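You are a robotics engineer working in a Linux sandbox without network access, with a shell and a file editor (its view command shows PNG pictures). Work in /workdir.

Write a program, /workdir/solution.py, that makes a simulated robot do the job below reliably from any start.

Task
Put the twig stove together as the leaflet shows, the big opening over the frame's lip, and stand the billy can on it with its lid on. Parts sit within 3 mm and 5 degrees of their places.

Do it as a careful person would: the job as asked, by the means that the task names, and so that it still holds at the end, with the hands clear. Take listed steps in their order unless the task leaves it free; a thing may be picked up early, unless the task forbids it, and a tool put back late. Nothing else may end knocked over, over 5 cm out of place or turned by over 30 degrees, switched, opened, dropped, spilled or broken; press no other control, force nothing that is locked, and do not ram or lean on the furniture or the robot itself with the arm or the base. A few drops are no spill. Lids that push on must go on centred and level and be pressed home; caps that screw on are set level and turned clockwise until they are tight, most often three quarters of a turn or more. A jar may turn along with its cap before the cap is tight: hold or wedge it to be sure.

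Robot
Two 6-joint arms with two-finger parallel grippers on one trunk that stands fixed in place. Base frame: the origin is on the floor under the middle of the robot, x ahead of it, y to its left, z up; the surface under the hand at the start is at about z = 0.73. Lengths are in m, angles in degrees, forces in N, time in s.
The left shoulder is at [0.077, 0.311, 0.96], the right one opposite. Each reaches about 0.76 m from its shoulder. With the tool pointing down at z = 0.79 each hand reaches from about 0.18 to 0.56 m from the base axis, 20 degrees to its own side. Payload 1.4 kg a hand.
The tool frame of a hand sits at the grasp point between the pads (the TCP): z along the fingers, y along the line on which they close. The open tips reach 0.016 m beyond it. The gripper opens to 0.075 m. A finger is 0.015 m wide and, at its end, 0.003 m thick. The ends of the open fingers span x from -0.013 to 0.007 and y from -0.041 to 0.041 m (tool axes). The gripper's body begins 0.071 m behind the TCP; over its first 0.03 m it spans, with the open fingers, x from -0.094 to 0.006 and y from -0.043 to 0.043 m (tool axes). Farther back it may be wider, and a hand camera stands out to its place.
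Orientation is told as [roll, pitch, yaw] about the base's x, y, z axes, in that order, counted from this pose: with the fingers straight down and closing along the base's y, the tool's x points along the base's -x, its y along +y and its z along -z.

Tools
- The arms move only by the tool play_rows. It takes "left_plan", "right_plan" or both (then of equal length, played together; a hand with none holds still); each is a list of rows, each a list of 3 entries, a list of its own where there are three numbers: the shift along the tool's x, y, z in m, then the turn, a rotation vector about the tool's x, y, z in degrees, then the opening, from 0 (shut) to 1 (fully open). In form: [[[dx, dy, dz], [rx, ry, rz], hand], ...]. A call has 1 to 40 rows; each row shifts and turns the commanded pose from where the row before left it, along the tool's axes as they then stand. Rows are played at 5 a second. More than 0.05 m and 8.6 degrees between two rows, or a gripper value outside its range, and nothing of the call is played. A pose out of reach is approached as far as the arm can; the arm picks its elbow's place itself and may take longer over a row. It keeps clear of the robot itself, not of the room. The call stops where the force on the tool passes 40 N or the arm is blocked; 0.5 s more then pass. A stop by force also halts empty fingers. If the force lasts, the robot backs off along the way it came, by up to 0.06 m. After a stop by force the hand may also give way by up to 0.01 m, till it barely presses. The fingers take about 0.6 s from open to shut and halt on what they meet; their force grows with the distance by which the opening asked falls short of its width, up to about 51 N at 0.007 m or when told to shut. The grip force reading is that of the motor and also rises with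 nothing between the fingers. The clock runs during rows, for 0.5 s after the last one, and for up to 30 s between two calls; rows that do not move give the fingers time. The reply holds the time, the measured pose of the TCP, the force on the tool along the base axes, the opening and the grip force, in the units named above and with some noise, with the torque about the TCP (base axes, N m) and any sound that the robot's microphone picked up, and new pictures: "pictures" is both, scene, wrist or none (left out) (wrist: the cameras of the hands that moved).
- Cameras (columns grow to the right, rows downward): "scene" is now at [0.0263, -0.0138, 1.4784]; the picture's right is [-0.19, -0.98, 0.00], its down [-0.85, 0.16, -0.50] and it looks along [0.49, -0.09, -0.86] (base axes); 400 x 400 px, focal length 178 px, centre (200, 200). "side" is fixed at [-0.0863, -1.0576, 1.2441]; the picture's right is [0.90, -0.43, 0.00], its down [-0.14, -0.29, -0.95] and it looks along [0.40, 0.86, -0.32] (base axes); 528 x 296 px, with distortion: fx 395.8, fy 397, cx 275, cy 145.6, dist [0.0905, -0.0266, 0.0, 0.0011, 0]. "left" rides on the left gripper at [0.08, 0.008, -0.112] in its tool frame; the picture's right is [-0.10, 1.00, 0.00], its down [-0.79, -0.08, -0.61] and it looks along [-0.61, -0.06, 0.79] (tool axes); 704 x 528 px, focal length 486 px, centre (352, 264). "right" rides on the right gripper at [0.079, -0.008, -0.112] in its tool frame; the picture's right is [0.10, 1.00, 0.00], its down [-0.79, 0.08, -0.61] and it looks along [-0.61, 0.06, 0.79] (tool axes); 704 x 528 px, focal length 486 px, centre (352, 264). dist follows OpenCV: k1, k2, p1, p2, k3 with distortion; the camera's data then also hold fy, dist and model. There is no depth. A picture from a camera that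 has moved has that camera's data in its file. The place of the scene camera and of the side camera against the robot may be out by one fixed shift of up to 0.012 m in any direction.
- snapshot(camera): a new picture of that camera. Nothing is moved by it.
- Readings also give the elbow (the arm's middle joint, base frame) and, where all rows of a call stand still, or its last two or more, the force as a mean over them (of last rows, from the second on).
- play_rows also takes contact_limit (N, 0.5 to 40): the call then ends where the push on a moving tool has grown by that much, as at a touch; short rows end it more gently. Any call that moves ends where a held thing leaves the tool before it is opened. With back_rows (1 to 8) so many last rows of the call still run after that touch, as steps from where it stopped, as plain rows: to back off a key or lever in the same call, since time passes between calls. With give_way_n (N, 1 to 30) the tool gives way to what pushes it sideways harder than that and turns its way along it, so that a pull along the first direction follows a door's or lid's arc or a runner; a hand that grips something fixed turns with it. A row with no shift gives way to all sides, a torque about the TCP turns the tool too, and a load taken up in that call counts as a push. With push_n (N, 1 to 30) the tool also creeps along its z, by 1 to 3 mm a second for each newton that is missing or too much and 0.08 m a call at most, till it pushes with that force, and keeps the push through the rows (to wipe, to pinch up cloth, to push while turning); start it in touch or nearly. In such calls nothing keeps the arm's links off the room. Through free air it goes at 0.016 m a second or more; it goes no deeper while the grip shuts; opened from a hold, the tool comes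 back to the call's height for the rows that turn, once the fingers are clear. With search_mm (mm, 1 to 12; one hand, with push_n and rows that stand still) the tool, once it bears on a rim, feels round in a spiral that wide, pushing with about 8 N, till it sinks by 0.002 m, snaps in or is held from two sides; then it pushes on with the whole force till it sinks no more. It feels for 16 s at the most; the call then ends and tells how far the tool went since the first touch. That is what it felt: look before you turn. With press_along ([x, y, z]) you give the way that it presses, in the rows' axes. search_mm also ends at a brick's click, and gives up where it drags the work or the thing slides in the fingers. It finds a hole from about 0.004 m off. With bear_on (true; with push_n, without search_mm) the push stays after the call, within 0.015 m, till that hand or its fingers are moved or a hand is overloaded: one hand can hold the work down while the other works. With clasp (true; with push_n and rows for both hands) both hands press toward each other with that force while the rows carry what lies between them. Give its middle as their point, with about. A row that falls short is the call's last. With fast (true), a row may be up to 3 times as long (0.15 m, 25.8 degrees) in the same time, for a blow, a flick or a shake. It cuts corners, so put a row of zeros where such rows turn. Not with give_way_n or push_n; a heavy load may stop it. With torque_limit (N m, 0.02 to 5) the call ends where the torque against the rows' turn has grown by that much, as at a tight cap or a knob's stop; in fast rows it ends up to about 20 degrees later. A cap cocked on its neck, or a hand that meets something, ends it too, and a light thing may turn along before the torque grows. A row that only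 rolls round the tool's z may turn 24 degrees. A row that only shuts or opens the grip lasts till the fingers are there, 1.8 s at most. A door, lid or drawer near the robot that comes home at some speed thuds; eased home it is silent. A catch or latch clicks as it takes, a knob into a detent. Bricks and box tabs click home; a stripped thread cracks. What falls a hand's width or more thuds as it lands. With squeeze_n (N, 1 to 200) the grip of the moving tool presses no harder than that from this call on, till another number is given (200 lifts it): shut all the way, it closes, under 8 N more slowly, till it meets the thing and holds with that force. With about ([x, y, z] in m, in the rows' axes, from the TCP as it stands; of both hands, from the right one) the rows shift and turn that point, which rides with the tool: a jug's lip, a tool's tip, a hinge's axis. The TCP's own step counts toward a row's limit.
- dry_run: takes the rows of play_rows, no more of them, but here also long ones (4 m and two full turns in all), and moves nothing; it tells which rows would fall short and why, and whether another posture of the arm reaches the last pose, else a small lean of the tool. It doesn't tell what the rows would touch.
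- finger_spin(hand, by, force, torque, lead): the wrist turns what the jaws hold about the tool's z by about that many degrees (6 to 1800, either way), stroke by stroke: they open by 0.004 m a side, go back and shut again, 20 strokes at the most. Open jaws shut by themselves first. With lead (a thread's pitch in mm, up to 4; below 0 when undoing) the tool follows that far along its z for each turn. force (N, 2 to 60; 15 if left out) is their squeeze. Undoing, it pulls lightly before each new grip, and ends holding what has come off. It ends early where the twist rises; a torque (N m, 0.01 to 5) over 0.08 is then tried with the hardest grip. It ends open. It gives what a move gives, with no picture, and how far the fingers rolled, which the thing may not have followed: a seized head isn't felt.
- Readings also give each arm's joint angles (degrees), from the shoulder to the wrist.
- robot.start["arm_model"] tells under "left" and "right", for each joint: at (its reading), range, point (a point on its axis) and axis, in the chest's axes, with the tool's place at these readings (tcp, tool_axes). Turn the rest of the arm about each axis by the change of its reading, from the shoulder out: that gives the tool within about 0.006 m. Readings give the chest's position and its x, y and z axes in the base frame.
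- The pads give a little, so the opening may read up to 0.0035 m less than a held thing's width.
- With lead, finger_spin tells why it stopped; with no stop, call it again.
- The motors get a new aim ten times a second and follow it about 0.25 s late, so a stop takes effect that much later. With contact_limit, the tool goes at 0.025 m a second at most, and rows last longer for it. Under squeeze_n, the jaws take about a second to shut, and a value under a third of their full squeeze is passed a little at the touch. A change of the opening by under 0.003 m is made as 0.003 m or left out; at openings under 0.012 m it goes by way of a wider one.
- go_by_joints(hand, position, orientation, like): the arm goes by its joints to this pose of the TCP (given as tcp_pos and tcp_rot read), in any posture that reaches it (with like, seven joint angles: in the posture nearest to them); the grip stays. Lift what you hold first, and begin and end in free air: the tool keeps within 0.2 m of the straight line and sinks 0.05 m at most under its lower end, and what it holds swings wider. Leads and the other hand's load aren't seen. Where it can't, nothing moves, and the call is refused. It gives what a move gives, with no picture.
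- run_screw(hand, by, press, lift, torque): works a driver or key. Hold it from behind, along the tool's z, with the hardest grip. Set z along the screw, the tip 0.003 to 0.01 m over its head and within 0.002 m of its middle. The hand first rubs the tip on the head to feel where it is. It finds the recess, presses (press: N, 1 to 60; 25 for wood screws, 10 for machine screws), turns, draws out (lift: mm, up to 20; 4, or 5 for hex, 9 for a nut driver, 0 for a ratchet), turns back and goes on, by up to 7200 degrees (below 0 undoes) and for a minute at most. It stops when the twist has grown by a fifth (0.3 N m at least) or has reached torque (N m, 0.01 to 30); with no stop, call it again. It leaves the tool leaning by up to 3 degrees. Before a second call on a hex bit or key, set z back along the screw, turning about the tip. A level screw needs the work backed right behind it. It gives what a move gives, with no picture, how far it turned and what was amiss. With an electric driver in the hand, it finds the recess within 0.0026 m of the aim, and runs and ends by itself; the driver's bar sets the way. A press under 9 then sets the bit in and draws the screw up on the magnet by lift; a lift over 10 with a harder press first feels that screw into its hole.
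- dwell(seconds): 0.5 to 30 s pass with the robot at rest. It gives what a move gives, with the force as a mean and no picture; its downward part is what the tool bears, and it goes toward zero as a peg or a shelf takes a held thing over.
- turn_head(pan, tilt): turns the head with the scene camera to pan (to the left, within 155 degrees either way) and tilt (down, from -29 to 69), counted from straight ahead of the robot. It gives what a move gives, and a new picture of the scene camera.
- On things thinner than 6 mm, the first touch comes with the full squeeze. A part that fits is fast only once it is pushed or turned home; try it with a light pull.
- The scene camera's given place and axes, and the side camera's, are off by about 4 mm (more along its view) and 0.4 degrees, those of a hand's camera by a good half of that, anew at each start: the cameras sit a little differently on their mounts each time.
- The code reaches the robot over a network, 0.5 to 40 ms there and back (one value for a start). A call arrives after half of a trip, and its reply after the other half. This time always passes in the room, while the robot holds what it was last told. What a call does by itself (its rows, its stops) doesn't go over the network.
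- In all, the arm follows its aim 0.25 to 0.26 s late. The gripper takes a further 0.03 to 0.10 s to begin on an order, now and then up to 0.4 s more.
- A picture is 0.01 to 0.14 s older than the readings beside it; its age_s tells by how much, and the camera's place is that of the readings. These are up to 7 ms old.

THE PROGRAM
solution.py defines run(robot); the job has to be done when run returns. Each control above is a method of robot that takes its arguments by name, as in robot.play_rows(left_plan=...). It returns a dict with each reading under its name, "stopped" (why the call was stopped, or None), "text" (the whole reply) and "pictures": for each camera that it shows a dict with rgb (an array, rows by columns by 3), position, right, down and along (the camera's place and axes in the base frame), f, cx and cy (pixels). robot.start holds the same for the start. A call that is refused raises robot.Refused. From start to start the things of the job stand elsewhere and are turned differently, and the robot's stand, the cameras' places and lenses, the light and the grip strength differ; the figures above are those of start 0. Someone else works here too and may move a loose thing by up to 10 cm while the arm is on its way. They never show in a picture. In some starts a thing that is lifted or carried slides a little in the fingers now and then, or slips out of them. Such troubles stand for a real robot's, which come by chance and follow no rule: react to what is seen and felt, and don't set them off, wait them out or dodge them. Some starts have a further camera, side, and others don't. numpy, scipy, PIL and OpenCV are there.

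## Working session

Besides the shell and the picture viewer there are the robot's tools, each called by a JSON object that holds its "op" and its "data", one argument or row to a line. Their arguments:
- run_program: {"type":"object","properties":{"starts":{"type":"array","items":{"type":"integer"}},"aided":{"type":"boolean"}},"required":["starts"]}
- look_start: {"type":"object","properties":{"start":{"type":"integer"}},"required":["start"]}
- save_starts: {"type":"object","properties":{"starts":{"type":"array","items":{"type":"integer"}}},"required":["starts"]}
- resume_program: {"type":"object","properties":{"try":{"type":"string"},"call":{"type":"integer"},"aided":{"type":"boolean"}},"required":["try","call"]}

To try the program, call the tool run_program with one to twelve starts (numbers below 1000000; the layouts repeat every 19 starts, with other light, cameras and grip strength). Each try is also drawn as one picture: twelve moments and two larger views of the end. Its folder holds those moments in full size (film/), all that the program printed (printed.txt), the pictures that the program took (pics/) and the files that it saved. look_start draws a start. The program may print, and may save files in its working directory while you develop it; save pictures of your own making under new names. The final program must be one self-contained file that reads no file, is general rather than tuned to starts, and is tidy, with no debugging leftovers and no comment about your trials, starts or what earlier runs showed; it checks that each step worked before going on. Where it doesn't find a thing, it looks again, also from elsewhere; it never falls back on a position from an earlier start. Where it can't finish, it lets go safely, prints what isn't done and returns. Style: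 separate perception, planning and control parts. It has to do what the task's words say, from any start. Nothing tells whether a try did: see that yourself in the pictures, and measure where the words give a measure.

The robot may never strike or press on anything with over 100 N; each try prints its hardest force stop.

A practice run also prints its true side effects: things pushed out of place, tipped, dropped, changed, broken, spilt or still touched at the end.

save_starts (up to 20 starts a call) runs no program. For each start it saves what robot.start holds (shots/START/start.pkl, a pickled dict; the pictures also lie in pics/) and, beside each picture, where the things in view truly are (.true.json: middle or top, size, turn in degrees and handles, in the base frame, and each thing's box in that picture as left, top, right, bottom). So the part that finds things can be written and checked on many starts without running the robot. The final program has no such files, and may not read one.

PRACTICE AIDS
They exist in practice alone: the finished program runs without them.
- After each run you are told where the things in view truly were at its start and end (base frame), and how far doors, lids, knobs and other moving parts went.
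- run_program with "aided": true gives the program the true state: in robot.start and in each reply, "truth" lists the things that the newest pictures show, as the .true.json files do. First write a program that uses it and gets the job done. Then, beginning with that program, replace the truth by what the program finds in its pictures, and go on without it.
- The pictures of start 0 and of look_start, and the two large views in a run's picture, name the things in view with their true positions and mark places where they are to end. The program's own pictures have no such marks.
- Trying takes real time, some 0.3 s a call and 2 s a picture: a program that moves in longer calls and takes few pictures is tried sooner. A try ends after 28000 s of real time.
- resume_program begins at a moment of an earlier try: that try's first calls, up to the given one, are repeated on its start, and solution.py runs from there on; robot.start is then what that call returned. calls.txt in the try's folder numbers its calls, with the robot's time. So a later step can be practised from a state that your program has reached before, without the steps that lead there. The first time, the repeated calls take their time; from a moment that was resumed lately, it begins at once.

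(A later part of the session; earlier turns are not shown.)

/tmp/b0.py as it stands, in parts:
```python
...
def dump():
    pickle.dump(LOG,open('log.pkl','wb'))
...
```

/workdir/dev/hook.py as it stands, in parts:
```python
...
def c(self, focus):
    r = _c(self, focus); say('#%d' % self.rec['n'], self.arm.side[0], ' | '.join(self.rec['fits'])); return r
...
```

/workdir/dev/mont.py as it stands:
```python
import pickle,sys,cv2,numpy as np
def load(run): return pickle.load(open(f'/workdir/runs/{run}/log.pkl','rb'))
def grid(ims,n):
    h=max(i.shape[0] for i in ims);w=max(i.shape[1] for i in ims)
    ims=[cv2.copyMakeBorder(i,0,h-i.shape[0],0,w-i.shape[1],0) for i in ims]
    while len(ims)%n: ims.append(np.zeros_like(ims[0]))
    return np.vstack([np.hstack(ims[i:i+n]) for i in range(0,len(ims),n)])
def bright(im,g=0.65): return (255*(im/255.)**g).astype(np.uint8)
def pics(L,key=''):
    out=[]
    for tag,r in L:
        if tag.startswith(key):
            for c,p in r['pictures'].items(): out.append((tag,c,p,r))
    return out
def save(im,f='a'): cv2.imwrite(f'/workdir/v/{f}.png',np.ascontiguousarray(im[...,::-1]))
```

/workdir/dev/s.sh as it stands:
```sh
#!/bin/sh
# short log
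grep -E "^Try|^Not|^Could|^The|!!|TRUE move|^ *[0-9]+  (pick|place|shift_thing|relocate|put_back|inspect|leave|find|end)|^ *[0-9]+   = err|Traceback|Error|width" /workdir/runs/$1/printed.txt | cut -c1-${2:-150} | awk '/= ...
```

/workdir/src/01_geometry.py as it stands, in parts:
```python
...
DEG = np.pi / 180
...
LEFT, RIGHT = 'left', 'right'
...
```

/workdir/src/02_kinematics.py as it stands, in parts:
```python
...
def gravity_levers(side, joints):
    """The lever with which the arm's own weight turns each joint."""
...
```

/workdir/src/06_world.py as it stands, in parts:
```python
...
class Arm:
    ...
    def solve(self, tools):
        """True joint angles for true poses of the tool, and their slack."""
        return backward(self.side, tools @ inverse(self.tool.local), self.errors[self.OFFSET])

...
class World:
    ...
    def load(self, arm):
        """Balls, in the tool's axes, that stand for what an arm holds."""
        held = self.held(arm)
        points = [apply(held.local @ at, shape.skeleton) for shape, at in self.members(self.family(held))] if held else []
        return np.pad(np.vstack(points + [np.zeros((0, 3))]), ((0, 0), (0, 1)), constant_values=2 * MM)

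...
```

```bash
cd /workdir/runs; ../dev/s.sh 016_start1 | grep -v width;  ../dev/s.sh 016_start2 | grep -v width
```

```text
   4  find frame
  19  find lid
  21  find billy can
  29  find plate holder
  37  find bar rest
  43  find grate
  94  shift_thing frame by right/frame m14 d[-72. -48.] r-40 lift 0.0
 123   TRUE move of stove frame [-56. -40.   0.] -111.0
 127   TRUE move of stove frame [-7.  0.  0.] -111.0
 133  relocate frame 
 142  pick right grate tilt28
 157  place right grate  at[ 0.  0. 12.]
 229   = err [ 1.  -1.   0.7] [-0.2  0.   0.1] TRUE [ 0.8 -1.   0.2] yaw 0 tilt 0
 230  pick left vent plate tilt43
Trying again: the fingers did not get round the vent plate.
 241  relocate vent plate 
 247  pick left vent plate tilt43
 269  place left vent plate  at[-52.   0.  12.]
 429   = err [ 0.1 -0.2 -0.2] [ 0.  -0.  -0.1] TRUE [ 0.  -0.5  0. ] yaw 0 tilt 0
 430  pick right vent plate tilt43
 449   TRUE move of plate holder [-2. -3.  0.] -107.0
 451  place right vent plate  at[ 0. 52. 12.]
 785   = err [-0.1 -0.3  0.3] [ 0.3  0.2 -0. ] TRUE [ 1.1 -0.5  0. ] yaw 0 tilt 0
 786  pick right vent plate tilt28
 805   TRUE move of plate holder [-3. -3.  0.] -107.0
 807  place right vent plate  at[52. -0. 12.]
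 929   = err [-0.3 -0.2 -0. ] [-0.1 -0.  -0. ] TRUE [-0.2  1.   0. ] yaw 0 tilt 0
 930  pick right feed plate tilt28
Trying again: the fingers did not get round the feed plate.
 944  relocate feed plate 
 947  pick right feed plate tilt28
Trying again: the fingers did not get round the feed plate.
 957  relocate feed plate 
 961  pick right feed plate tilt28
 973  place right feed plate  at[  0. -52.  12.]
1045   = err [-0.1 -0.2 -0. ] [0.  0.  0.1] TRUE [ 0.9 -0.2  0. ] yaw 0 tilt 0
1045  pick right pot bar tilt36
1056    TRUE move of bar rest [-3. -2.  0.] -58.0
1058   TRUE move of bar rest [-4. -3.  0.] -58.0
1059  place right pot bar  at[  0.  24. 104.]
1250   = err [-0.1  0.5  0.6] [ 0.3 -0.3  0. ] TRUE [1.2 0.5 0. ] yaw 0 tilt 0
1250  pick right pot bar tilt28
1271   TRUE move of bar rest [-6. -5.  0.] -58.0
1273  place right pot bar  at[  0. -24. 104.]
1658   = err [ 1.7 -3.  -1.5] [ 8.   1.2 -2.9] TRUE [-0.3 -9.2  4. ] yaw -9 tilt 10
Trying again: the pot bar is not seated.
1658  pick right pot bar tilt28
Trying again: the pot bar is not where it was.
1665  relocate pot bar 
1676  pick right pot bar tilt28
1699  place right pot bar  at[  0. -24. 104.]
1786   = err [-0.4  0.1 -0. ] [ 0.7  0.  -0. ] TRUE [ 0.4 -0.3  0. ] yaw 0 tilt 0
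1786  pick right billy can tilt50
1809  place right billy can  at[  0.   0. 128.]
2058   = err [-0.4 -1.4  0. ] [0.1 0.1 0.4] TRUE [-0.9 -2.5  0. ] yaw 0 tilt 0
2058  pick right lid tilt36
Trying again: the lid is not where it was.
2064  relocate lid 
2079  pick right lid tilt36
2091  place right lid  at[ 0.  0. 63.]
2159   = err [-0.2 -0.1 -0.9] [-0.1 -0.2 -0. ] TRUE [-0.2 -0.2 -2. ] yaw 52 tilt 0
2160  inspect
2182   = err [ 0.6 -0.7 -1.2] [-0.6 -0.1 -0. ] TRUE [-0.1  0.3 -2. ] yaw -68 tilt 0
2182  pick right lid tilt36
2208  put_back right
2232  pick right billy can tilt28
2248  place right billy can  at[  0.   0. 128.]
2468   = err [ 0.8 -0.9  0.6] [0.6 0.  0.4] TRUE [ 1.6 -1.9  0. ] yaw 4 tilt 0
2469  pick right lid tilt36
2483  place right lid  at[ 0.  0. 63.]
2559   = err [ 0.3 -0.5  0.5] [-0.8 -0.2 -0. ] TRUE [ 0.6 -0.1 -2. ] yaw 53 tilt 0
2559  inspect
2577   = err [-1.4  0.2 -0.7] [ 0.5 -0.4  0. ] TRUE [-0.4 -0.5 -2. ] yaw -67 tilt 0
2577  pick right lid tilt36
2594  put_back right
2603    TEXT t: 1811.2 / left_tcp_pos: [0.2879, 0.421, 0.9954] / left_tcp_rot: [0.7, -3.4, -1.1] / left_contact_force: [0.7, 0.0, 0.0] / left_moment: 
2603    !! stopped in row 25 (right hand): the held thing left the tool; the commanded pose is now the measured one []
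Trying again: the right arm was stopped (stopped in row 25 (right hand): the held thing left the tool; the commanded pose is now the measured one).
2606  relocate lid 
2613  pick right billy can tilt28
2627  place right billy can  at[  0.   0. 128.]
2672   = err [ 1.2 -1.2 -0. ] [0.2 0.3 0.2] TRUE [ 1.4 -2.3  0. ] yaw -1 tilt 0
2672  pick right lid tilt36
2687  place right lid  at[ 0.  0. 63.]
2793   = err [-0.1  0.2 -0. ] [ 0.2 -0.8  0. ] TRUE [ 0.4  0.5 -2. ] yaw -38 tilt 0
2793  inspect
2810   = err [-0.9  0.5 -1.8] [ 0.1 -2.2  0. ] TRUE [ 0.3 -0.6 -2. ] yaw 22 tilt 0
2811  leave
The stove is built.
2816  end
   5  find frame
  18  find lid
  21  find billy can
  29  find plate holder
  36  find bar rest
  43  find grate
  58  shift_thing plate holder by left/feed plate m13 d[-23.4 -26.4] r10 lift 0.0
  76   TRUE move of plate holder [-10. -10.   0.] -66.0
  82   TRUE move of plate holder [-5. -5.  0.] -64.0
  86  relocate plate holder 
 122  shift_thing frame by left/frame m14 d[-120.   24.] r0 lift 0.0
 152   TRUE move of stove frame [-106.   30.    1.] -77.0
 156   TRUE move of stove frame [-4.  0.  0.] -76.0
 158   TRUE move of stove frame [-4.  1. -1.] -75.0
 162  relocate frame 
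 167  pick left grate tilt20
 185  place left grate  at[ 0.  0. 12.]
 361   = err [-1.  -0.7  0.6] [-0.1 -0.1 -0.1] TRUE [-0.8 -0.4  0.2] yaw 0 tilt 0
 362  pick left vent plate tilt36
 385  place left vent plate  at[ 0. 52. 12.]
 498   = err [ 0.1 -0.2  0. ] [-0.2 -0.1 -0. ] TRUE [-0.  -0.6  0. ] yaw 0 tilt 0
 498  pick left vent plate tilt36
 516  place left vent plate  at[-52.   0.  12.]
 637   = err [ 0.6 -0.2 -0.2] [-0.1 -0.  -0.2] TRUE [0.1 0.1 0. ] yaw 0 tilt 0
 637  pick left vent plate tilt36
 654  place left vent plate  at[52. -0. 12.]
 742   = err [-0.1  0.   0.2] [-0.1 -0.1 -0.1] TRUE [0.3 0.5 0. ] yaw 0 tilt 0
 743  pick left feed plate tilt20
 758   TRUE move of plate holder [-3.  0.  0.] -65.0
 759  place left feed plate  at[  0. -52.  12.]
 870   = err [ 0.1 -0.3 -0.2] [-0.1 -0.4  0. ] TRUE [-0.8  0.1  0. ] yaw 0 tilt 0
 870  pick left pot bar tilt28
 885   TRUE move of bar rest [-7.  1.  0.] -89.0
 886  place left pot bar  at[  0.  24. 104.]
 976   = err [0.3 0.1 0.2] [-0.4  0.1  0.2] TRUE [0.3 0.5 0. ] yaw 0 tilt 0
 977  pick left pot bar tilt20
 988   TRUE move of bar rest [-8.  1.  0.] -89.0
 990  place left pot bar  at[  0. -24. 104.]
1075   = err [ 0.4  0.5 -0.1] [-0.  -0.  -0.1] TRUE [0.8 1.  0. ] yaw 0 tilt 0
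1076  shift_thing billy can by right/billy can m16 d[0. 0.] r30 lift 0.0
1097  relocate billy can 
1101  pick right billy can tilt36
1116  place right billy can  at[  0.   0. 128.]
1304   = err [ 2.4 -2.9 -0.3] [0.1 0.1 1.3] TRUE [ 1.3 -3.6  0. ] yaw -10 tilt 0
Trying again: the billy can is not seated.
1305  pick left billy can tilt20
1328  place left billy can  at[  0.   0. 128.]
1415   = err [-0.9 -1.9 -0. ] [ 0.2 -0.1  0.5] TRUE [-1.4 -2.2  0. ] yaw -12 tilt 0
1416  pick left lid tilt43
1434  place left lid  at[ 0.  0. 63.]
Trying again: the billy can is not where it was.
1493  relocate billy can 
1503  put_back left
1549  pick left billy can tilt20
1573  place left billy can  at[  0.   0. 128.]
1847   = err [-0.3 -0.5 -0.2] [ 0.3  0.1 -0.2] TRUE [-0.6 -1.2  0. ] yaw -1 tilt 0
1847  pick left lid tilt43
1872  place left lid  at[ 0.  0. 63.]
2042   = err [-1.7  1.3 -4.2] [-1.  -0.2 -0. ] TRUE [-1.   1.3 -2. ] yaw 69 tilt 0
Trying again: the lid is not seated.
2042  pick left lid tilt28
2064  place left lid  at[ 0.  0. 63.]
2135   = err [-0.7 -0.  -0.7] [-0.1  0.3  0. ] TRUE [-1.6 -0.2 -2. ] yaw 70 tilt 0
2136  inspect
2156   = err [-0.8  0.1 -0.4] [-0.7  0.9  0. ] TRUE [-1.6 -0.2 -2. ] yaw 70 tilt 0
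2157  pick left lid tilt28
2176  put_back left
2195  pick left billy can tilt20
2215  place left billy can  at[  0.   0. 128.]
2308   = err [-0.9 -2.6  0.2] [ 0.1 -0.  -0.1] TRUE [-0.8 -2.6  0. ] yaw 0 tilt 0
2309  pick left lid tilt28
2325  place left lid  at[ 0.  0. 63.]
2376   = err [-0.4  0.  -2.1] [ 0.1  0.  -0. ] TRUE [-0.6 -0.5 -2. ] yaw 68 tilt 0
2377  inspect
2394   = err [ 0.2  0.  -1.5] [-0.4 -0.3 -0. ] TRUE [-0.4 -0.6 -2. ] yaw 88 tilt 0
2394  pick left lid tilt28
2409  put_back left
2435  pick left billy can tilt20
2450  place left billy can  at[  0.   0. 128.]
2571   = err [-1.5 -1.4  0.3] [ 0.2  0.  -0.3] TRUE [-1.5 -1.   0. ] yaw -1 tilt 0
2571  pick left lid tilt28
Trying again: the fingers did not get round the lid.
2585  relocate lid 
2589  pick left lid tilt28
2600  place left lid  at[ 0.  0. 63.]
2658   = err [-0.7  0.4 -0.6] [-0.   0.2  0. ] TRUE [-0.   1.2 -2. ] yaw 68 tilt 0
2658  inspect
2673   = err [-0.2 -0.1 -0.3] [ 0.6  0.1 -0. ] TRUE [-1.1  0.6 -2. ] yaw -52 tilt 0
2673  leave
The stove is built.
2678  end
```

```bash
cd /workdir/runs; t(){ awk -v a=$2 -v b=$3 '($1+0>=a && $1+0<=b){p=1} ($1+0>b){p=0} p' $1/printed.txt | cut -c1-${4:-170}; }; t 016_start0 145 392 | grep -v " #"; t 016_start0 1666 1815
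```

```text
 145  pick left grate tilt28
 145   grasp left grate tilt28
 145    hover left tilt28 30.0 373.3
 154    settle 2 moves -> 1.0
 158    width 6.7
 161  place left grate  at[ 0.  0. 12.]
 161   hover left tilt28 100.0 0.0
 179   align left grate frame at[ 0.  0. 12.] 88.0
 183    settle 2 moves -> 1.9
 185    descend to 96: 0.1,-0.6/1 1.0,-0.4/-2
 192    descend to 90: 1.0,-1.7/1 0.2,-0.8/-1
 192    = err [ 0.2 -0.8 91.4] [-0.  -0.1 -0.3] TRUE [ 0.3 -1.4 90.2] yaw 0 tilt 0
 192   lower left grate frame at[ 0.  0. 12.] 66.0 4.0
 201    descend to 66: 0.9,1.1/-3 -0.4,-0.3/0 -0.4,0.2/1 0.6,0.6/1 0.1,0.6/5 -1.0,-0.6/9 -2.0,-2.0/11 -1.0,-0.6/13 -0.5,-1.0/15 1.3,1.0/12
 206    = err [ 1.4 -0.4 63.9] [ 0.  -0.1  0.4] TRUE [ 1.5 -0.6 63.2] yaw 1 tilt 0
 206   lower left grate frame at[ 0.  0. 12.] -4.0 12.0 18.0
 217    descend to -4: 1.4,0.3/11 -2.1,-1.2/15 -1.2,-1.3/14 -0.9,-0.5/15 -0.3,-0.7/16 -0.9,-0.3/15 -0.7,-1.1/19
 222    = err [-1.6 -1.8  0.6] [-0.1 -0.  -0.2] TRUE [-1.9 -2.   0.2] yaw 0 tilt 0
 222   bed True [-1.5 -1.8  0.4]
 227   settle 3 moves -> 1.6
 232   descend to 2: 0.8,1.0/1 -0.6,-0.3/2 -0.0,-0.6/3 0.1,0.5/6 -1.2,-1.4/6 0.8,0.8/-2
 232   lower left grate frame at[ 0.  0. 12.] -4.0 4.0
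 240    descend to -4: -1.3,-1.5/4 -1.2,-1.6/8 -2.0,-1.2/11 -1.7,-1.6/14 -1.8,-1.5/18
 246    = err [-2.1 -2.2  0.4] [-0.2  0.  -0. ] TRUE [-1.9 -2.   0.2] yaw 0 tilt 0
 246   bed True [-2.1 -2.1  0.3]
 253   settle 3 moves -> 3.0
 262   descend to 2: 1.2,1.7/1 0.2,1.4/0 1.0,0.9/1 -0.1,0.5/3 -0.9,-0.6/5 -1.1,-1.3/5 -1.1,-1.8/1 -1.3,-1.6/0
 262   lower left grate frame at[ 0.  0. 12.] -4.0 4.0
 271    descend to -4: -1.0,-1.2/3 -0.8,-1.2/7 -1.4,-0.7/10 -1.4,-1.0/14 -1.1,-1.2/18 -0.8,-1.5/21
 278    = err [-1.6 -2.   0.6] [-0.2 -0.   0.1] TRUE [-1.9 -2.   0.2] yaw 0 tilt 0
 278   bed True [-1.6 -2.   0.4]
 284   settle 3 moves -> 3.4
 290   descend to 2: 2.5,2.1/3 -0.5,-0.8/4 -0.8,-0.6/6 -1.5,-0.4/6 -0.9,0.1/-1 0.0,0.3/-0
 290   lower left grate frame at[ 0.  0. 12.] -4.0 4.0
 299    descend to -4: -0.8,-0.5/3 -0.8,-0.4/6 -0.8,-1.3/10 -1.0,-1.4/14 -1.1,-1.4/17 -1.3,-1.6/20
 303    = err [-1.9 -2.2  0.6] [-0.2 -0.1  0.1] TRUE [-1.7 -1.   0.2] yaw 0 tilt 0
 303   bed True [-1.8 -2.1  0.4]
 309   settle 3 moves -> 2.6
 315   descend to 2: 1.9,2.0/0 1.8,2.3/2 -1.2,-0.7/5 -1.7,-0.2/5 -1.3,-1.1/4 0.6,0.9/-1
 315   lower left grate frame at[ 0.  0. 12.] -4.0 4.0
 323    descend to -4: -0.6,-0.3/3 -1.0,-1.2/7 -1.2,-1.0/10 -1.1,-1.8/14 -1.4,-1.7/17 -1.0,-2.1/21
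 328    = err [-1.9 -2.   0.6] [-0.3 -0.  -0.1] TRUE [-1.9 -2.   0.2] yaw 0 tilt 0
 328   bed True [-1.8 -2.   0.4]
 334   settle 3 moves -> 2.0
 343   descend to 2: 2.0,2.2/1 0.1,0.5/2 -1.1,-0.9/5 -1.4,-0.3/5 -0.2,1.1/0 0.7,0.9/-0 -0.5,-0.4/1 -1.7,-1.2/2 -0.8,-1.2/-0
 343   lower left grate frame at[ 0.  0. 12.] -4.0 4.0
 349    descend to -4: -0.7,-1.1/4 -0.9,-0.9/7 -0.9,-1.1/11 -0.8,-1.0/15 -0.6,-1.3/18
 354    = err [-1.3 -1.8  1.3] [-0.2  0.6  0.2] TRUE [-1.9 -2.   1.2] yaw 0 tilt 1
 354   bed True [-1.2 -1.8  1. ]
 360   settle 3 moves -> 3.5
 368   descend to 2: -0.1,-0.6/2 0.8,1.0/2 0.5,0.6/3 -1.3,-0.9/4 -1.0,-1.5/2 -0.8,-1.3/2 1.5,1.4/1 0.3,-0.3/1
 368   lower left grate frame at[ 0.  0. 12.] -4.0 4.0
 376    descend to -4: -0.3,0.2/3 -1.0,-1.3/6 -0.5,-1.6/10 -1.0,-1.4/14 -0.5,-1.8/18 -0.9,-1.6/21
 381    = err [-1.4 -2.2  0.6] [-0.2  0.1  0.2] TRUE [-1.9 -2.   0.2] yaw 0 tilt 0
 386   bed True [-1.  -1.6  0.1]
 391   = err [-1.1 -2.   0.6] [-0.  -0.1 -0. ] TRUE [-0.9 -2.2  0.2] yaw 0 tilt 0
Trying again: the grate is not seated.
 392  pick left grate tilt28
 392   grasp left grate tilt28
 392    hover left tilt28 30.0 373.3
1666  pick right billy can tilt28
1666   grasp right billy can tilt28
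1666    hover right tilt28 34.0 373.3
1673    #161 r can:0.81n189 d1.8,0.2
1675    settle 3 moves -> 1.5
1676    #162 r can:0.78n238 d0.2,0.7
1677    settle 2 moves -> 1.1
1679    settle 2 moves -> 1.2
1681    width 4.1
1683   #163 r can:0.79n185 d3.1,2.8
1684  place right billy can  at[  0.   0. 128.]
1684   hover right tilt27 12.0 0.0
1714   #164 l frame*:0.87n1292 d0.5,0.1 | frame:0.86n456 d0.5,0.1 | can:0.71n184 d1.5,0.7 | holder:0.95n46 d0.4,0.1
1717   #165 r frame*:0.64n51 d0.4,0.0 | can:0.80n184 d0.4,0.1 | holder:0.91n98 d0.4,0.0
1717   align right billy can frame at[  0.   0. 128.] 0.0
1721    settle 2 moves -> 0.8
1722    descend to 8: 0.4,-0.1/-2
1724    #166 l frame*:0.83n1089 d0.1,0.0 | frame:0.86n462 d0.2,0.0 | can:0.78n167 d1.2,0.4 | holder:0.95n46 d0.2,0.1
1727    #167 r frame*:0.64n110 d0.3,0.0 | can:0.73n185 d0.1,0.1 | holder:0.90n117 d0.9,0.1
1729    descend to 2: -0.6,0.5/0 -0.3,0.5/-0
1729    = err [-0.3  0.5  3.1] [-0.1 -0.   0.2] TRUE [-1.5 -0.2  3. ] yaw -1 tilt 0
1729   lower right billy can frame at[  0.   0. 128.] -4.0 4.0
1741    descend to -4: -0.7,3.2/1 -1.0,4.1/5 -0.9,5.2/9 -1.0,5.3/13 -1.1,2.5/16 -0.2,2.0/20
1744    #168 l frame*:0.83n1054 d0.2,0.0 | frame:0.86n434 d0.4,0.0 | can:0.80n183 d0.9,0.1 | holder:0.95n46 d0.1,0.0
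1749    #169 r frame*:0.61/0.62n124 d0.4,0.0 | can:0.80n185 d0.4,0.3 | holder:0.86n117 d0.4,0.1
1749    = err [-0.1  2.3  0.3] [1.1 0.3 0.1] TRUE [-1.   1.7  0. ] yaw -1 tilt 1
1749   bed True [-0.1  2.4  0.2]
1755   settle 2 moves -> 1.4
1762   descend to 2: 1.1,-2.4/-7 0.4,-1.7/-5 -0.2,0.3/-1 -0.2,-0.3/-0 0.3,-0.1/1 0.9,-0.6/-1
1762   lower right billy can frame at[  0.   0. 128.] -4.0 4.0
1771    descend to -4: -0.6,2.0/4 -1.0,2.5/8 -1.0,2.8/12 -1.5,3.2/16 -0.3,2.0/19
1773    #170 l frame*:0.85n1061 d0.1,0.0 | frame:0.88n460 d0.1,0.0 | can:0.77n182 d0.9,0.3 | holder:0.94n48 d0.1,0.0
1777    #171 r frame*:0.73n127 d0.6,0.1 | can:0.73n185 d0.1,0.1 | holder:0.89n118 d0.5,0.1
1777    = err [0.6 1.6 0.7] [ 0.8  0.2 -0.1] TRUE [-0.1  1.5  0. ] yaw -1 tilt 1
1777   bed True [0.6 1.7 0.5]
1783   settle 3 moves -> 0.4
1786   descend to 2: 0.2,-0.5/-1 0.7,-1.5/-4
1786   lower right billy can frame at[  0.   0. 128.] -4.0 4.0
1796    descend to -4: -1.2,4.2/3 -1.4,5.1/7 -1.7,3.5/11 -0.3,3.9/14 -0.4,0.8/18
1798    #172 l frame*:0.80n1060 d0.0,0.0 | frame:0.86n460 d0.1,0.0 | can:0.78n178 d0.7,0.3 | holder:1.00n50 d0.1,0.0
1802    #173 r frame*:0.70n124 d0.2,0.0 | can:0.76n185 d0.2,0.2 | holder:0.93n117 d0.6,0.1
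1802    = err [0.6 0.6 0.5] [0.8 0.1 0.1] TRUE [-0.3  0.6  0. ] yaw -1 tilt 1
1802   bed True [0.5 0.6 0.3]
1808   bed True [0.5 0.6 0.1]
1811   #174 l frame*:0.70n1274 d0.1,0.0 | frame:0.85n459 d0.1,0.0 | can:0.80n223 d9.5,0.5 | holder:0.98n49 d0.0,0.0
1814   #175 r frame*:0.56/0.54n369 d0.4,0.0 | can:0.77n212 d1.0,0.3 | holder:0.90n103 d0.2,0.0
1814   = err [ 3.7 -8.5 -0. ] [ 0.1  0.1 -0.1] TRUE [ 2.7 -9.3  0. ] yaw -1 tilt 0
Trying again: the billy can is not seated.
1814  pick left billy can tilt28
1814   grasp left billy can tilt28
1814    hover left tilt28 34.0 373.3
```

```bash
cd /workdir/runs; t(){ awk -v a=$2 -v b=$3 '($1+0>=a && $1+0<=b){p=1} ($1+0>b){p=0} p' $1/printed.txt | cut -c1-${4:-170}; }; t 016_start1 1273 1660 | grep -v " #"; echo; t 016_start1 930 960;  t 016_start15 60 260 130
```

```text
1273  place right pot bar  at[  0. -24. 104.]
1273   hover right tilt28 26.0 0.0
1310   align right pot bar frame at[  0. -24. 104.] 14.0
1331    settle 2 moves -> 2.0
1336    descend to 22: -1.4,0.6/1 1.1,-2.1/-1 -0.9,-0.1/0 0.6,-1.2/-1
1345    descend to 16: -0.3,-0.4/-0 1.0,-1.8/-4
1345    = err [ 1.  -1.8 13.3] [-0.4 -0.5  0. ] TRUE [ 1.1 -2.2 13. ] yaw 0 tilt 1
1345   lower right pot bar frame at[  0. -24. 104.] -4.0 4.0
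1359    descend to -4: -0.5,-0.3/1 -1.0,0.2/-0 -1.1,0.3/3 -0.6,0.4/6 -1.5,0.6/9 -0.6,0.5/11 -1.1,0.1/15 -0.9,1.0/19
1366    = err [-2.6  0.1  0.7] [0.4 0.4 0.2] TRUE [-1.8 -0.1  0. ] yaw 0 tilt 0
1366   bed True [-2.6  0.2  0.5]
1372   settle 2 moves -> 1.5
1379   descend to 2: 0.3,-0.4/-2 0.9,-0.0/-3 0.5,-0.4/-1 -0.3,-0.3/3 -0.6,-0.0/1
1379   lower right pot bar frame at[  0. -24. 104.] -4.0 4.0
1391    descend to -4: -1.1,-0.1/3 0.0,0.1/7 -0.4,0.2/10 -0.9,0.5/13 -1.3,0.5/17 -1.4,0.9/21
1399    = err [-2.3  0.3  0.6] [0.5 0.6 0.1] TRUE [-0.9  0.2  0. ] yaw 0 tilt 0
1399   bed True [-2.2  0.3  0.5]
1407   settle 3 moves -> 1.2
1419   descend to 2: 0.5,0.1/-3 0.6,0.2/-1 -0.1,-0.4/0 0.1,0.0/1 -0.4,-0.0/1 0.9,-0.0/1 -0.2,-1.0/1 -1.0,-0.3/-0
1419   lower right pot bar frame at[  0. -24. 104.] -4.0 4.0
1433    descend to -4: -1.3,-0.0/2 -1.4,-0.1/6 -1.4,0.3/10 -1.2,0.3/14 -1.7,0.4/17 -1.8,0.7/21
1439    = err [-2.6  0.7  0.5] [0.4 0.3 0.2] TRUE [-1.8 -0.1  0. ] yaw 0 tilt 0
1439   bed True [-2.5  0.6  0.4]
1447   settle 3 moves -> 1.1
1453   descend to 2: 0.7,-0.4/-2 0.4,-0.6/1 -0.5,0.3/2 0.2,0.2/-0
1453   lower right pot bar frame at[  0. -24. 104.] -4.0 4.0
1464    descend to -4: -1.2,0.6/3 -1.0,0.6/7 -0.9,0.7/11 -1.0,0.5/15 -1.0,0.8/19
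1472    = err [-1.2 -0.2 -2.7] [-3.7  0.5  0.4] TRUE [-0.9  0.2  0. ] yaw 0 tilt 0
1472   bed True [-1.3 -0.6 -1.4]
1479   settle 3 moves -> 3.3
1517   descend to 2: -2.8,3.8/3 -0.3,2.5/3 1.7,-0.6/0 0.9,-0.7/2 -2.1,1.4/7 -2.0,1.0/3 -1.5,1.6/4 -1.8,1.3/4 -1.7,1.6/4 -1.9,0.9/4 -1.8,0.9/3 -1.1,1.5/3 -1.1,1.7/3 -1.7,1
1517   lower right pot bar frame at[  0. -24. 104.] -4.0 4.0
1528    descend to -4: -0.9,0.8/4 -0.8,1.1/8 -1.2,0.8/11 -2.3,0.4/15 -1.2,1.5/19
1534    = err [-2.4  3.6  7.9] [2.  0.7 0.2] TRUE [-2.  3.  8.] yaw 0 tilt 4
1534   lower right pot bar frame at[  0. -24. 104.] -4.0 12.0 18.0
1541    descend to -4: -2.4,2.3/12 -2.4,2.7/23
1548    = err [-2.7  3.7  8.1] [1.1 0.6 0.3] TRUE [-2.4  3.9  8. ] yaw 0 tilt 2
1548   lower right pot bar frame at[  0. -24. 104.] -4.0 12.0 18.0
1555    descend to -4: -2.3,2.3/12 -2.2,2.5/23
1562    = err [-2.4  4.7  8.5] [1.2 0.5 1.1] TRUE [-2.  3.  8.] yaw 0 tilt 2
1562   lower right pot bar frame at[  0. -24. 104.] -4.0 12.0 27.0
1572    descend to -4: 0.0,1.7/8 -0.4,2.0/18 -1.0,2.2/28
1579    = err [-2.1  2.8  4.8] [ 1.5  4.1 -2.1] TRUE [-1.7  2.1  4. ] yaw -2 tilt 5
1579   bed False [-2.1  2.8  4.8]
1590   settle 3 moves -> 4.3
1590   descend to 2:
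1590   lower right pot bar frame at[  0. -24. 104.] -4.0 4.0
1606    descend to -4: 3.1,-0.6/4 2.3,-0.5/7 1.8,-1.1/11 1.9,-0.5/14 1.5,-0.8/18 1.2,-0.8/22
1612    = err [ 1.5 -0.7 -0.1] [ 0.1 -0.1  0. ] TRUE [ 3.  -1.4  0. ] yaw 0 tilt 0
1612   bed True [ 1.5 -0.4 -0.2]
1624   settle 3 moves -> 3.7
1624   descend to 2:
1624   lower right pot bar frame at[  0. -24. 104.] -4.0 4.0
1637    descend to -4: 1.8,-0.6/3 1.4,-0.7/7 1.5,-0.7/11 1.4,-0.7/15 1.3,-0.6/18
1643    = err [ 0.9 -0.6  0.2] [ 0.1 -0.   0.1] TRUE [ 1.7 -0.9  0. ] yaw 0 tilt 0
1652   bed True [ 0.7 -0.1  0. ]
1658   = err [ 1.7 -3.  -1.5] [ 8.   1.2 -2.9] TRUE [-0.3 -9.2  4. ] yaw -9 tilt 10
Trying again: the pot bar is not seated.
1658  pick right pot bar tilt28
1658   grasp right pot bar tilt28
1658    hover right tilt30 26.0 293.3

 930  pick right feed plate tilt28
 930   grasp right feed plate tilt28
 930    hover right tilt28 34.0 320.0
 937    #87 r holder*:0.70n186 d1.5,0.2 | plate:0.76n115 d0.0,0.0
 939    settle 3 moves -> 1.3
 940    #88 r holder*:0.75n227 d0.8,0.2 | plate:0.60n143 d0.0,0.0
 941    settle 1 moves -> 1.4
Trying again: the fingers did not get round the feed plate.
 944  relocate feed plate 
 947   #89 l holder*:0.82n498 d1.8,0.3 | plate:0.83n211 d1.9,0.9 | frame*:0.78n975 d2.6,0.2 | can:0.81n261 d1.8,0.2 | rest*:0.89n216 d0.1,0.0
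 947  pick right feed plate tilt28
 947   grasp right feed plate tilt28
 947    hover right tilt28 34.0 320.0
 951    #90 r holder*:0.73n208 d0.9,0.1 | plate:0.81n129 d0.0,0.0
 952    settle 1 moves -> 1.1
 953    #91 r holder*:0.77n223 d0.5,0.1 | plate:0.74n144 d0.0,0.0
 954    settle 1 moves -> 0.3
Trying again: the fingers did not get round the feed plate.
 957  relocate feed plate 
 960   #92 l holder*:0.84n444 d1.6,0.2 | plate:0.90n207 d1.1,0.4 | frame*:0.71n401 d0.5,0.0
  99  shift_thing frame by right/frame m13 d[-240. -108.] r70 lift 0.085
 112   grasp right frame tilt36
 112    hover right tilt36 66.0 533.3
 116    #9 r frame:0.96n539 d2.5,0.2 | can:0.95n87 d0.2,0.0
 119    settle 3 moves -> 1.4
 120    #10 r frame:0.94n593 d0.3,0.1 | can:0.94n107 d0.2,0.1
Trying again: the fingers did not get round the frame.
 124  relocate frame 
 129   #11 l frame:0.92n881 d5.2,0.5 | can:0.67n96 d4.1,0.4 | rest*:1.00n86 d0.3,0.0 | grate:0.91n886 d2.4,0.2
 146  shift_thing frame by right/frame m13 d[-240. -108.] r60 lift 0.085
 146   grasp right frame tilt36
 146    hover right tilt36 66.0 533.3
 155    #12 r frame:0.94n554 d1.3,0.1 | can:0.95n84 d0.7,0.0
 155    settle 1 moves -> 1.4
 157    #13 r frame:0.94n576 d0.7,0.1 | can:0.93n97 d0.4,0.0
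 158    settle 2 moves -> 0.7
Trying again: the fingers did not get round the frame.
 162  relocate frame 
 166   #14 l frame:0.90n828 d3.3,0.3 | can:0.71n119 d3.2,0.2 | rest*:0.96n171 d0.7,0.0 | grate:0.90n708 d0.7,0.0
 182  shift_thing frame by right/frame m13 d[-240. -108.] r60 lift 0.085
 182   grasp right frame tilt36
 182    hover right tilt36 66.0 533.3
 190    #15 r frame:0.97n526 d1.7,0.2 | can:0.97n80 d0.2,0.0
 192    settle 2 moves -> 0.5
 193    #16 r frame:0.97n579 d0.6,0.1 | can:0.94n100 d0.2,0.0
Trying again: the fingers did not get round the frame.
 197  relocate frame 
 201   #17 l frame:0.92n849 d2.9,0.2 | can:0.78n90 d3.0,0.2 | rest*:0.98n75 d0.2,0.0 | grate:0.85n855 d3.8,0.0
 221  shift_thing frame by right/frame m13 d[-240.  -84.] r70 lift 0.085
 221   grasp right frame tilt36
 221    hover right tilt36 66.0 533.3
 231    #18 r frame:0.96n464 d3.4,0.3 | can:0.94n57 d1.7,0.1
 233    settle 2 moves -> 0.7
 234    #19 r frame:0.96n569 d2.0,0.2 | can:0.92n98 d0.3,0.0
 238    width 13.8
 243   TRUE move of stove frame [-37. -20.  15.] -71.0
 248   TRUE move of stove frame [26. 10. 39.] -71.0
 252   TRUE move of stove frame [-34. -16. -38.] -71.0
 252   TEXT t: 208.6 / left_tcp_pos: [0.5218, 0.0701, 0.9208] / left_tcp_rot: [-2.8, -22.2, -32.7] / left_contact_force: [-0.9, -0
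 252   !! stopped in row 8 (right hand): the arm was blocked; the commanded pose is now the measured one []
 254   TRUE move of stove frame [3. 2. 0.] -71.0
 255   TRUE move of stove frame [ -7.  -2. -16.] -74.0
Trying again: the right arm was stopped (stopped in row 8 (right hand): the arm was blocked; the commanded pose is now the measure
 257  relocate frame 
```

```bash
cd /workdir/dev; export OMP_NUM_THREADS=1; cat > m2.py <<'E'
from lib import *
np.set_printoptions(precision=2,floatmode='fixed',sign=' ')
for run in sys.argv[1:]:
    L,M=mont.load(run);del L
    pickle.dump(M,open(f'/tmp/M_{run}.pkl','wb'))
    for side in (LEFT,RIGHT):
        m=[x for x in M if x['side']==side and not x['touching']]
        if len(m)<20: continue
        dq=np.array([x['q1']-x['q0'] for x in m])/DEG;lag=np.array([x['c1']-x['q1'] for x in m])/DEG;lev=np.array([gravity_levers(side,x['q1']) for x in m])
        print(run,side,len(m))
        for j in range(6):
            o=f'  j{j}'
            for lo,hi in((.15,.5),(.5,1.5),(1.5,5),(5,200)):
                k=(abs(dq[:,j])>lo)&(abs(dq[:,j])<hi)&(abs(lag[:,j])<4)
                if k.sum()<6: continue
                A=np.column_stack([np.sign(dq[k,j]),lev[k,j],np.ones(k.sum())]);c=np.linalg.solve(A.T@A+np.diag([0,.002,.01]),A.T@lag[k,j]);o+=f' | n{k.sum():3d} f{c[0]:5.2f} g{c[1]:5.1f} c{c[2]:5.2f} sd{(lag[k,j]-A@c).std():.2f}'
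            print(o)
E
python3 m2.py 016_start0 016_start1 016_start2 016_start15 015_start8
```

```text
016_start0 left 518
  j0 | n 49 f 0.14 g  0.0 c 0.04 sd0.16 | n  8 f 0.20 g  0.0 c 0.12 sd0.18 | n  6 f 0.02 g  0.0 c-0.04 sd0.15 | n 44 f 0.10 g  0.0 c 0.02 sd0.20
  j1 | n111 f 0.61 g  0.4 c-0.51 sd0.67 | n 78 f 0.78 g  0.2 c-0.46 sd0.55 | n 38 f 0.85 g  1.5 c-0.74 sd0.60 | n 42 f 0.25 g  3.7 c-1.09 sd0.54
  j2 | n110 f 0.26 g -7.5 c 1.15 sd0.74 | n134 f 0.28 g  0.5 c-0.60 sd0.55 | n 70 f 0.41 g-12.5 c 2.10 sd0.63 | n 96 f 0.51 g -5.4 c 0.55 sd0.71
  j3 | n112 f 0.42 g -5.1 c-0.00 sd0.69 | n145 f 0.39 g-16.1 c 0.59 sd0.67 | n 74 f 0.63 g -1.8 c 0.19 sd0.66 | n113 f 0.26 g -2.4 c 0.27 sd0.63
  j4 | n100 f 0.20 g-15.0 c-0.06 sd0.35 | n 36 f 0.24 g -5.8 c-0.16 sd0.27 | n 20 f 0.38 g-14.3 c-0.24 sd0.36 | n 34 f 0.34 g -9.7 c 0.02 sd0.36
  j5 | n 91 f 0.17 g  0.1 c-0.03 sd0.30 | n 22 f 0.18 g -0.1 c-0.16 sd0.31 | n 47 f 0.32 g -0.6 c-0.07 sd0.33
016_start0 right 111
  j0 | n  7 f 0.22 g  0.0 c-0.85 sd0.43 | n  7 f 0.45 g  0.0 c-0.06 sd0.70 | n 42 f 0.25 g  0.0 c-0.53 sd0.41
  j1 | n 17 f 0.62 g 12.3 c-5.78 sd0.67 | n 16 f 0.91 g  5.4 c-2.83 sd0.35 | n 14 f 0.35 g  2.1 c-1.00 sd0.63 | n 38 f 0.38 g  1.9 c-0.70 sd0.50
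  j2 | n 15 f 0.12 g  2.8 c-0.97 sd0.57 | n 23 f 0.19 g -2.1 c-0.03 sd0.48 | n 15 f 0.28 g -7.1 c 0.92 sd0.58 | n 49 f 0.40 g  2.4 c-1.19 sd0.68
  j3 | n 10 f 0.14 g  1.5 c 0.00 sd0.58 | n 24 f 0.49 g  3.7 c 0.14 sd0.53 | n 15 f 0.33 g  3.2 c 0.17 sd0.50 | n 52 f 0.21 g  2.8 c 0.62 sd0.80
  j4 | n 13 f 0.26 g -7.4 c-0.06 sd0.60 | n  8 f 0.22 g -4.7 c 0.03 sd0.32 | n 39 f 0.40 g -5.3 c 0.04 sd0.22
  j5 | n 18 f 0.18 g  0.0 c 0.32 sd0.34 | n  8 f 0.22 g -0.2 c 0.42 sd0.27 | n 42 f 0.30 g  2.2 c 0.42 sd0.48
016_start1 left 75
  j0 | n 41 f 0.19 g  0.0 c-0.04 sd0.21
  j1 | n 11 f 0.33 g-10.3 c 3.53 sd0.42 | n 10 f 0.71 g -6.3 c 2.20 sd0.57 | n 40 f 0.48 g  2.2 c-0.76 sd0.38
  j2 | n  9 f 0.43 g -4.8 c 1.33 sd0.71 | n 10 f-0.15 g -3.4 c 1.12 sd0.62 | n 11 f 0.17 g -0.8 c 0.18 sd0.50 | n 43 f 0.26 g -0.8 c 0.53 sd0.68
  j3 | n 10 f 0.59 g-16.7 c 0.00 sd0.42 | n 10 f 0.49 g-17.4 c 0.45 sd0.83 | n 47 f 0.28 g -1.2 c-0.36 sd0.59
  j4 | n 15 f 0.18 g -8.5 c 0.10 sd0.23 | n 41 f 0.29 g -6.1 c 0.07 sd0.28
  j5 | n  7 f 0.17 g -0.0 c 0.26 sd0.25 | n 44 f 0.27 g  1.8 c 0.03 sd0.41
016_start1 right 488
  j0 | n 69 f 0.11 g  0.0 c 0.10 sd0.17 | n  9 f 0.18 g  0.0 c 0.14 sd0.09 | n 49 f 0.22 g  0.0 c-0.00 sd0.20
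  j1 | n 90 f 0.46 g -2.4 c 0.56 sd0.87 | n 74 f 0.75 g -0.8 c-0.14 sd0.55 | n 42 f 0.70 g -1.3 c 0.09 sd0.42 | n 51 f 0.36 g  0.2 c-0.05 sd0.65
  j2 | n 84 f 0.15 g  3.3 c-0.48 sd0.65 | n119 f 0.26 g  0.8 c-0.15 sd0.69 | n 81 f 0.22 g  1.2 c-0.35 sd0.71 | n 92 f 0.34 g -1.5 c 0.20 sd0.94
  j3 | n 90 f 0.23 g  1.5 c-0.36 sd1.08 | n101 f 0.32 g -1.2 c-0.28 sd0.84 | n 83 f 0.59 g  2.6 c-0.26 sd0.69 | n104 f 0.29 g -5.2 c-0.04 sd0.58
  j4 | n 92 f 0.31 g -8.9 c 0.09 sd0.46 | n 37 f 0.36 g -1.4 c 0.16 sd0.49 | n 10 f 0.35 g -3.3 c-0.05 sd0.36 | n 48 f 0.38 g -7.6 c 0.06 sd0.25
  j5 | n 94 f 0.16 g -0.4 c-0.01 sd0.26 | n 22 f 0.22 g  0.1 c-0.03 sd0.22 | n 55 f 0.31 g  1.9 c 0.02 sd0.32
016_start2 left 482
  j0 | n 58 f 0.20 g  0.0 c 0.05 sd0.28 | n 15 f 0.30 g  0.0 c 0.06 sd0.24 | n 55 f 0.28 g  0.0 c 0.14 sd0.22
  j1 | n105 f 0.63 g -3.5 c 0.26 sd0.71 | n 67 f 0.78 g -2.6 c-0.23 sd0.45 | n 30 f 0.62 g -2.9 c 0.20 sd0.59 | n 57 f 0.55 g -3.3 c 0.55 sd0.62
  j2 | n 72 f-0.03 g 20.6 c-3.71 sd0.61 | n127 f 0.35 g  5.5 c-0.27 sd0.60 | n 67 f 0.31 g  9.6 c-1.15 sd0.64 | n 98 f 0.17 g  7.8 c-0.78 sd0.77
  j3 | n107 f 0.17 g 11.8 c-1.16 sd1.00 | n117 f 0.53 g  6.8 c-0.99 sd0.79 | n 68 f 0.47 g -0.9 c-0.59 sd0.60 | n112 f 0.18 g -4.2 c-0.51 sd0.53
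  j4 | n 75 f 0.18 g -9.6 c-0.11 sd0.35 | n 30 f 0.25 g-11.0 c-0.16 sd0.30 | n  9 f 0.32 g -0.4 c-0.11 sd0.20 | n 46 f 0.36 g -8.6 c-0.10 sd0.31
  j5 | n 90 f 0.08 g -0.1 c 0.14 sd0.19 | n 20 f 0.17 g -0.0 c 0.33 sd0.39 | n  7 f 0.13 g -0.0 c 0.01 sd0.27 | n 55 f 0.24 g  2.6 c-0.02 sd0.29
016_start2 right 81
  j0 | n  6 f 0.02 g  0.0 c 0.00 sd0.06 | n 41 f 0.20 g  0.0 c-0.05 sd0.14
  j1 | n 10 f 0.68 g-16.7 c 6.36 sd0.60 | n  8 f 0.36 g -5.0 c 1.07 sd0.35 | n  9 f 0.68 g -2.6 c 0.61 sd0.37 | n 38 f 0.44 g  0.9 c-0.19 sd0.38
  j2 | n  7 f-0.04 g  0.0 c 0.23 sd0.32 | n  6 f-0.18 g  6.8 c-0.88 sd0.27 | n 14 f 0.15 g  9.3 c-2.01 sd0.58 | n 46 f 0.37 g -2.5 c 0.52 sd0.42
  j3 | n  7 f-0.44 g-10.3 c-0.92 sd0.38 | n  8 f-0.13 g-14.8 c-0.99 sd0.40 | n 18 f 0.13 g-24.3 c 0.01 sd0.63 | n 42 f 0.25 g -1.3 c-0.14 sd0.42
  j4 | n 15 f 0.09 g  9.0 c 0.43 sd0.27 | n  6 f 0.22 g -4.5 c-0.02 sd0.24 | n 35 f 0.35 g  0.4 c 0.04 sd0.20
  j5 | n  6 f 0.08 g -0.0 c 0.20 sd0.15 | n 43 f 0.26 g -3.9 c 0.08 sd0.31
016_start15 right 170
  j0 | n 17 f 0.25 g  0.0 c 0.07 sd0.12 | n  8 f 0.30 g  0.0 c 0.05 sd0.05 | n 33 f 0.14 g  0.0 c 0.17 sd0.75
  j1 | n 37 f 0.61 g-37.5 c18.28 sd1.01 | n 19 f 0.43 g-15.1 c 8.55 sd0.89 | n 23 f 1.01 g 10.2 c-2.63 sd1.03 | n 23 f 0.97 g  1.8 c 0.53 sd1.43
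  j2 | n 28 f-0.03 g-14.5 c 5.28 sd0.94 | n 34 f 0.17 g -9.3 c 4.46 sd0.78 | n 26 f 0.88 g-34.9 c 9.59 sd1.29 | n 44 f 0.34 g-11.8 c 3.18 sd1.36
  j3 | n 14 f 0.10 g 13.3 c 2.21 sd1.50 | n  9 f 0.38 g-28.4 c 3.96 sd1.58 | n 13 f-0.75 g-51.6 c 4.39 sd1.52 | n 12 f 0.77 g  2.2 c 0.24 sd1.06
  j4 | n 26 f 0.32 g -2.6 c-0.04 sd0.43 | n 15 f-0.63 g  0.1 c 0.64 sd0.16 | n  9 f 0.16 g  2.6 c-0.31 sd0.41 | n 26 f 0.04 g 55.5 c-0.73 sd0.92
  j5 | n 24 f 0.11 g  0.0 c 0.01 sd0.17 | n 16 f 0.07 g  0.1 c 0.02 sd0.34 | n 33 f-0.52 g 11.4 c 0.01 sd1.19
015_start8 left 187
  j0 | n 24 f 0.13 g  0.0 c 0.07 sd0.15 | n 21 f 0.20 g  0.0 c 0.05 sd0.24
  j1 | n 50 f 0.50 g -5.2 c 1.03 sd0.57 | n 34 f 0.67 g -3.7 c 0.22 sd0.41 | n 18 f 0.60 g -0.4 c-0.53 sd0.43 | n 20 f 0.51 g -2.0 c 0.12 sd0.49
  j2 | n 36 f-0.04 g -0.4 c 0.77 sd0.64 | n 45 f 0.30 g  4.9 c-0.47 sd0.63 | n 36 f 0.23 g  6.5 c-0.60 sd0.58 | n 36 f 0.37 g  7.9 c-1.06 sd0.65
  j3 | n 35 f-0.01 g -7.6 c-0.56 sd0.51 | n 47 f 0.19 g-12.7 c-0.50 sd0.59 | n 33 f 0.26 g-19.2 c-0.07 sd0.52 | n 37 f 0.16 g -6.3 c-0.39 sd0.46
  j4 | n 39 f 0.23 g-29.2 c-0.10 sd0.32 | n 19 f 0.22 g -6.7 c 0.03 sd0.19 | n 18 f 0.19 g -9.1 c-0.08 sd0.37
  j5 | n 51 f 0.14 g -0.0 c 0.19 sd0.20 | n  9 f 0.08 g -0.1 c 0.09 sd0.16 | n 23 f 0.27 g  0.4 c 0.06 sd0.25
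015_start8 right 48
  j0 | n  6 f 0.20 g  0.0 c-0.13 sd0.11 | n 27 f 0.14 g  0.0 c 0.02 sd0.14
  j1 | n  8 f 0.69 g -1.0 c 0.41 sd0.34 | n 24 f 0.32 g  2.3 c-0.33 sd0.47
  j2 | n  6 f 0.06 g-18.6 c 2.74 sd0.68 | n  7 f 0.54 g-27.7 c 4.47 sd0.76 | n 26 f 0.24 g -0.7 c-0.16 sd0.51
  j3 | n  7 f 0.38 g -0.2 c 0.32 sd0.37 | n 27 f 0.10 g  0.1 c 0.13 sd0.36
  j4 | n 25 f 0.18 g -5.3 c-0.04 sd0.32
  j5 | n  8 f 0.20 g -0.1 c-0.00 sd0.23 | n 26 f 0.07 g  2.0 c-0.08 sd0.28
```

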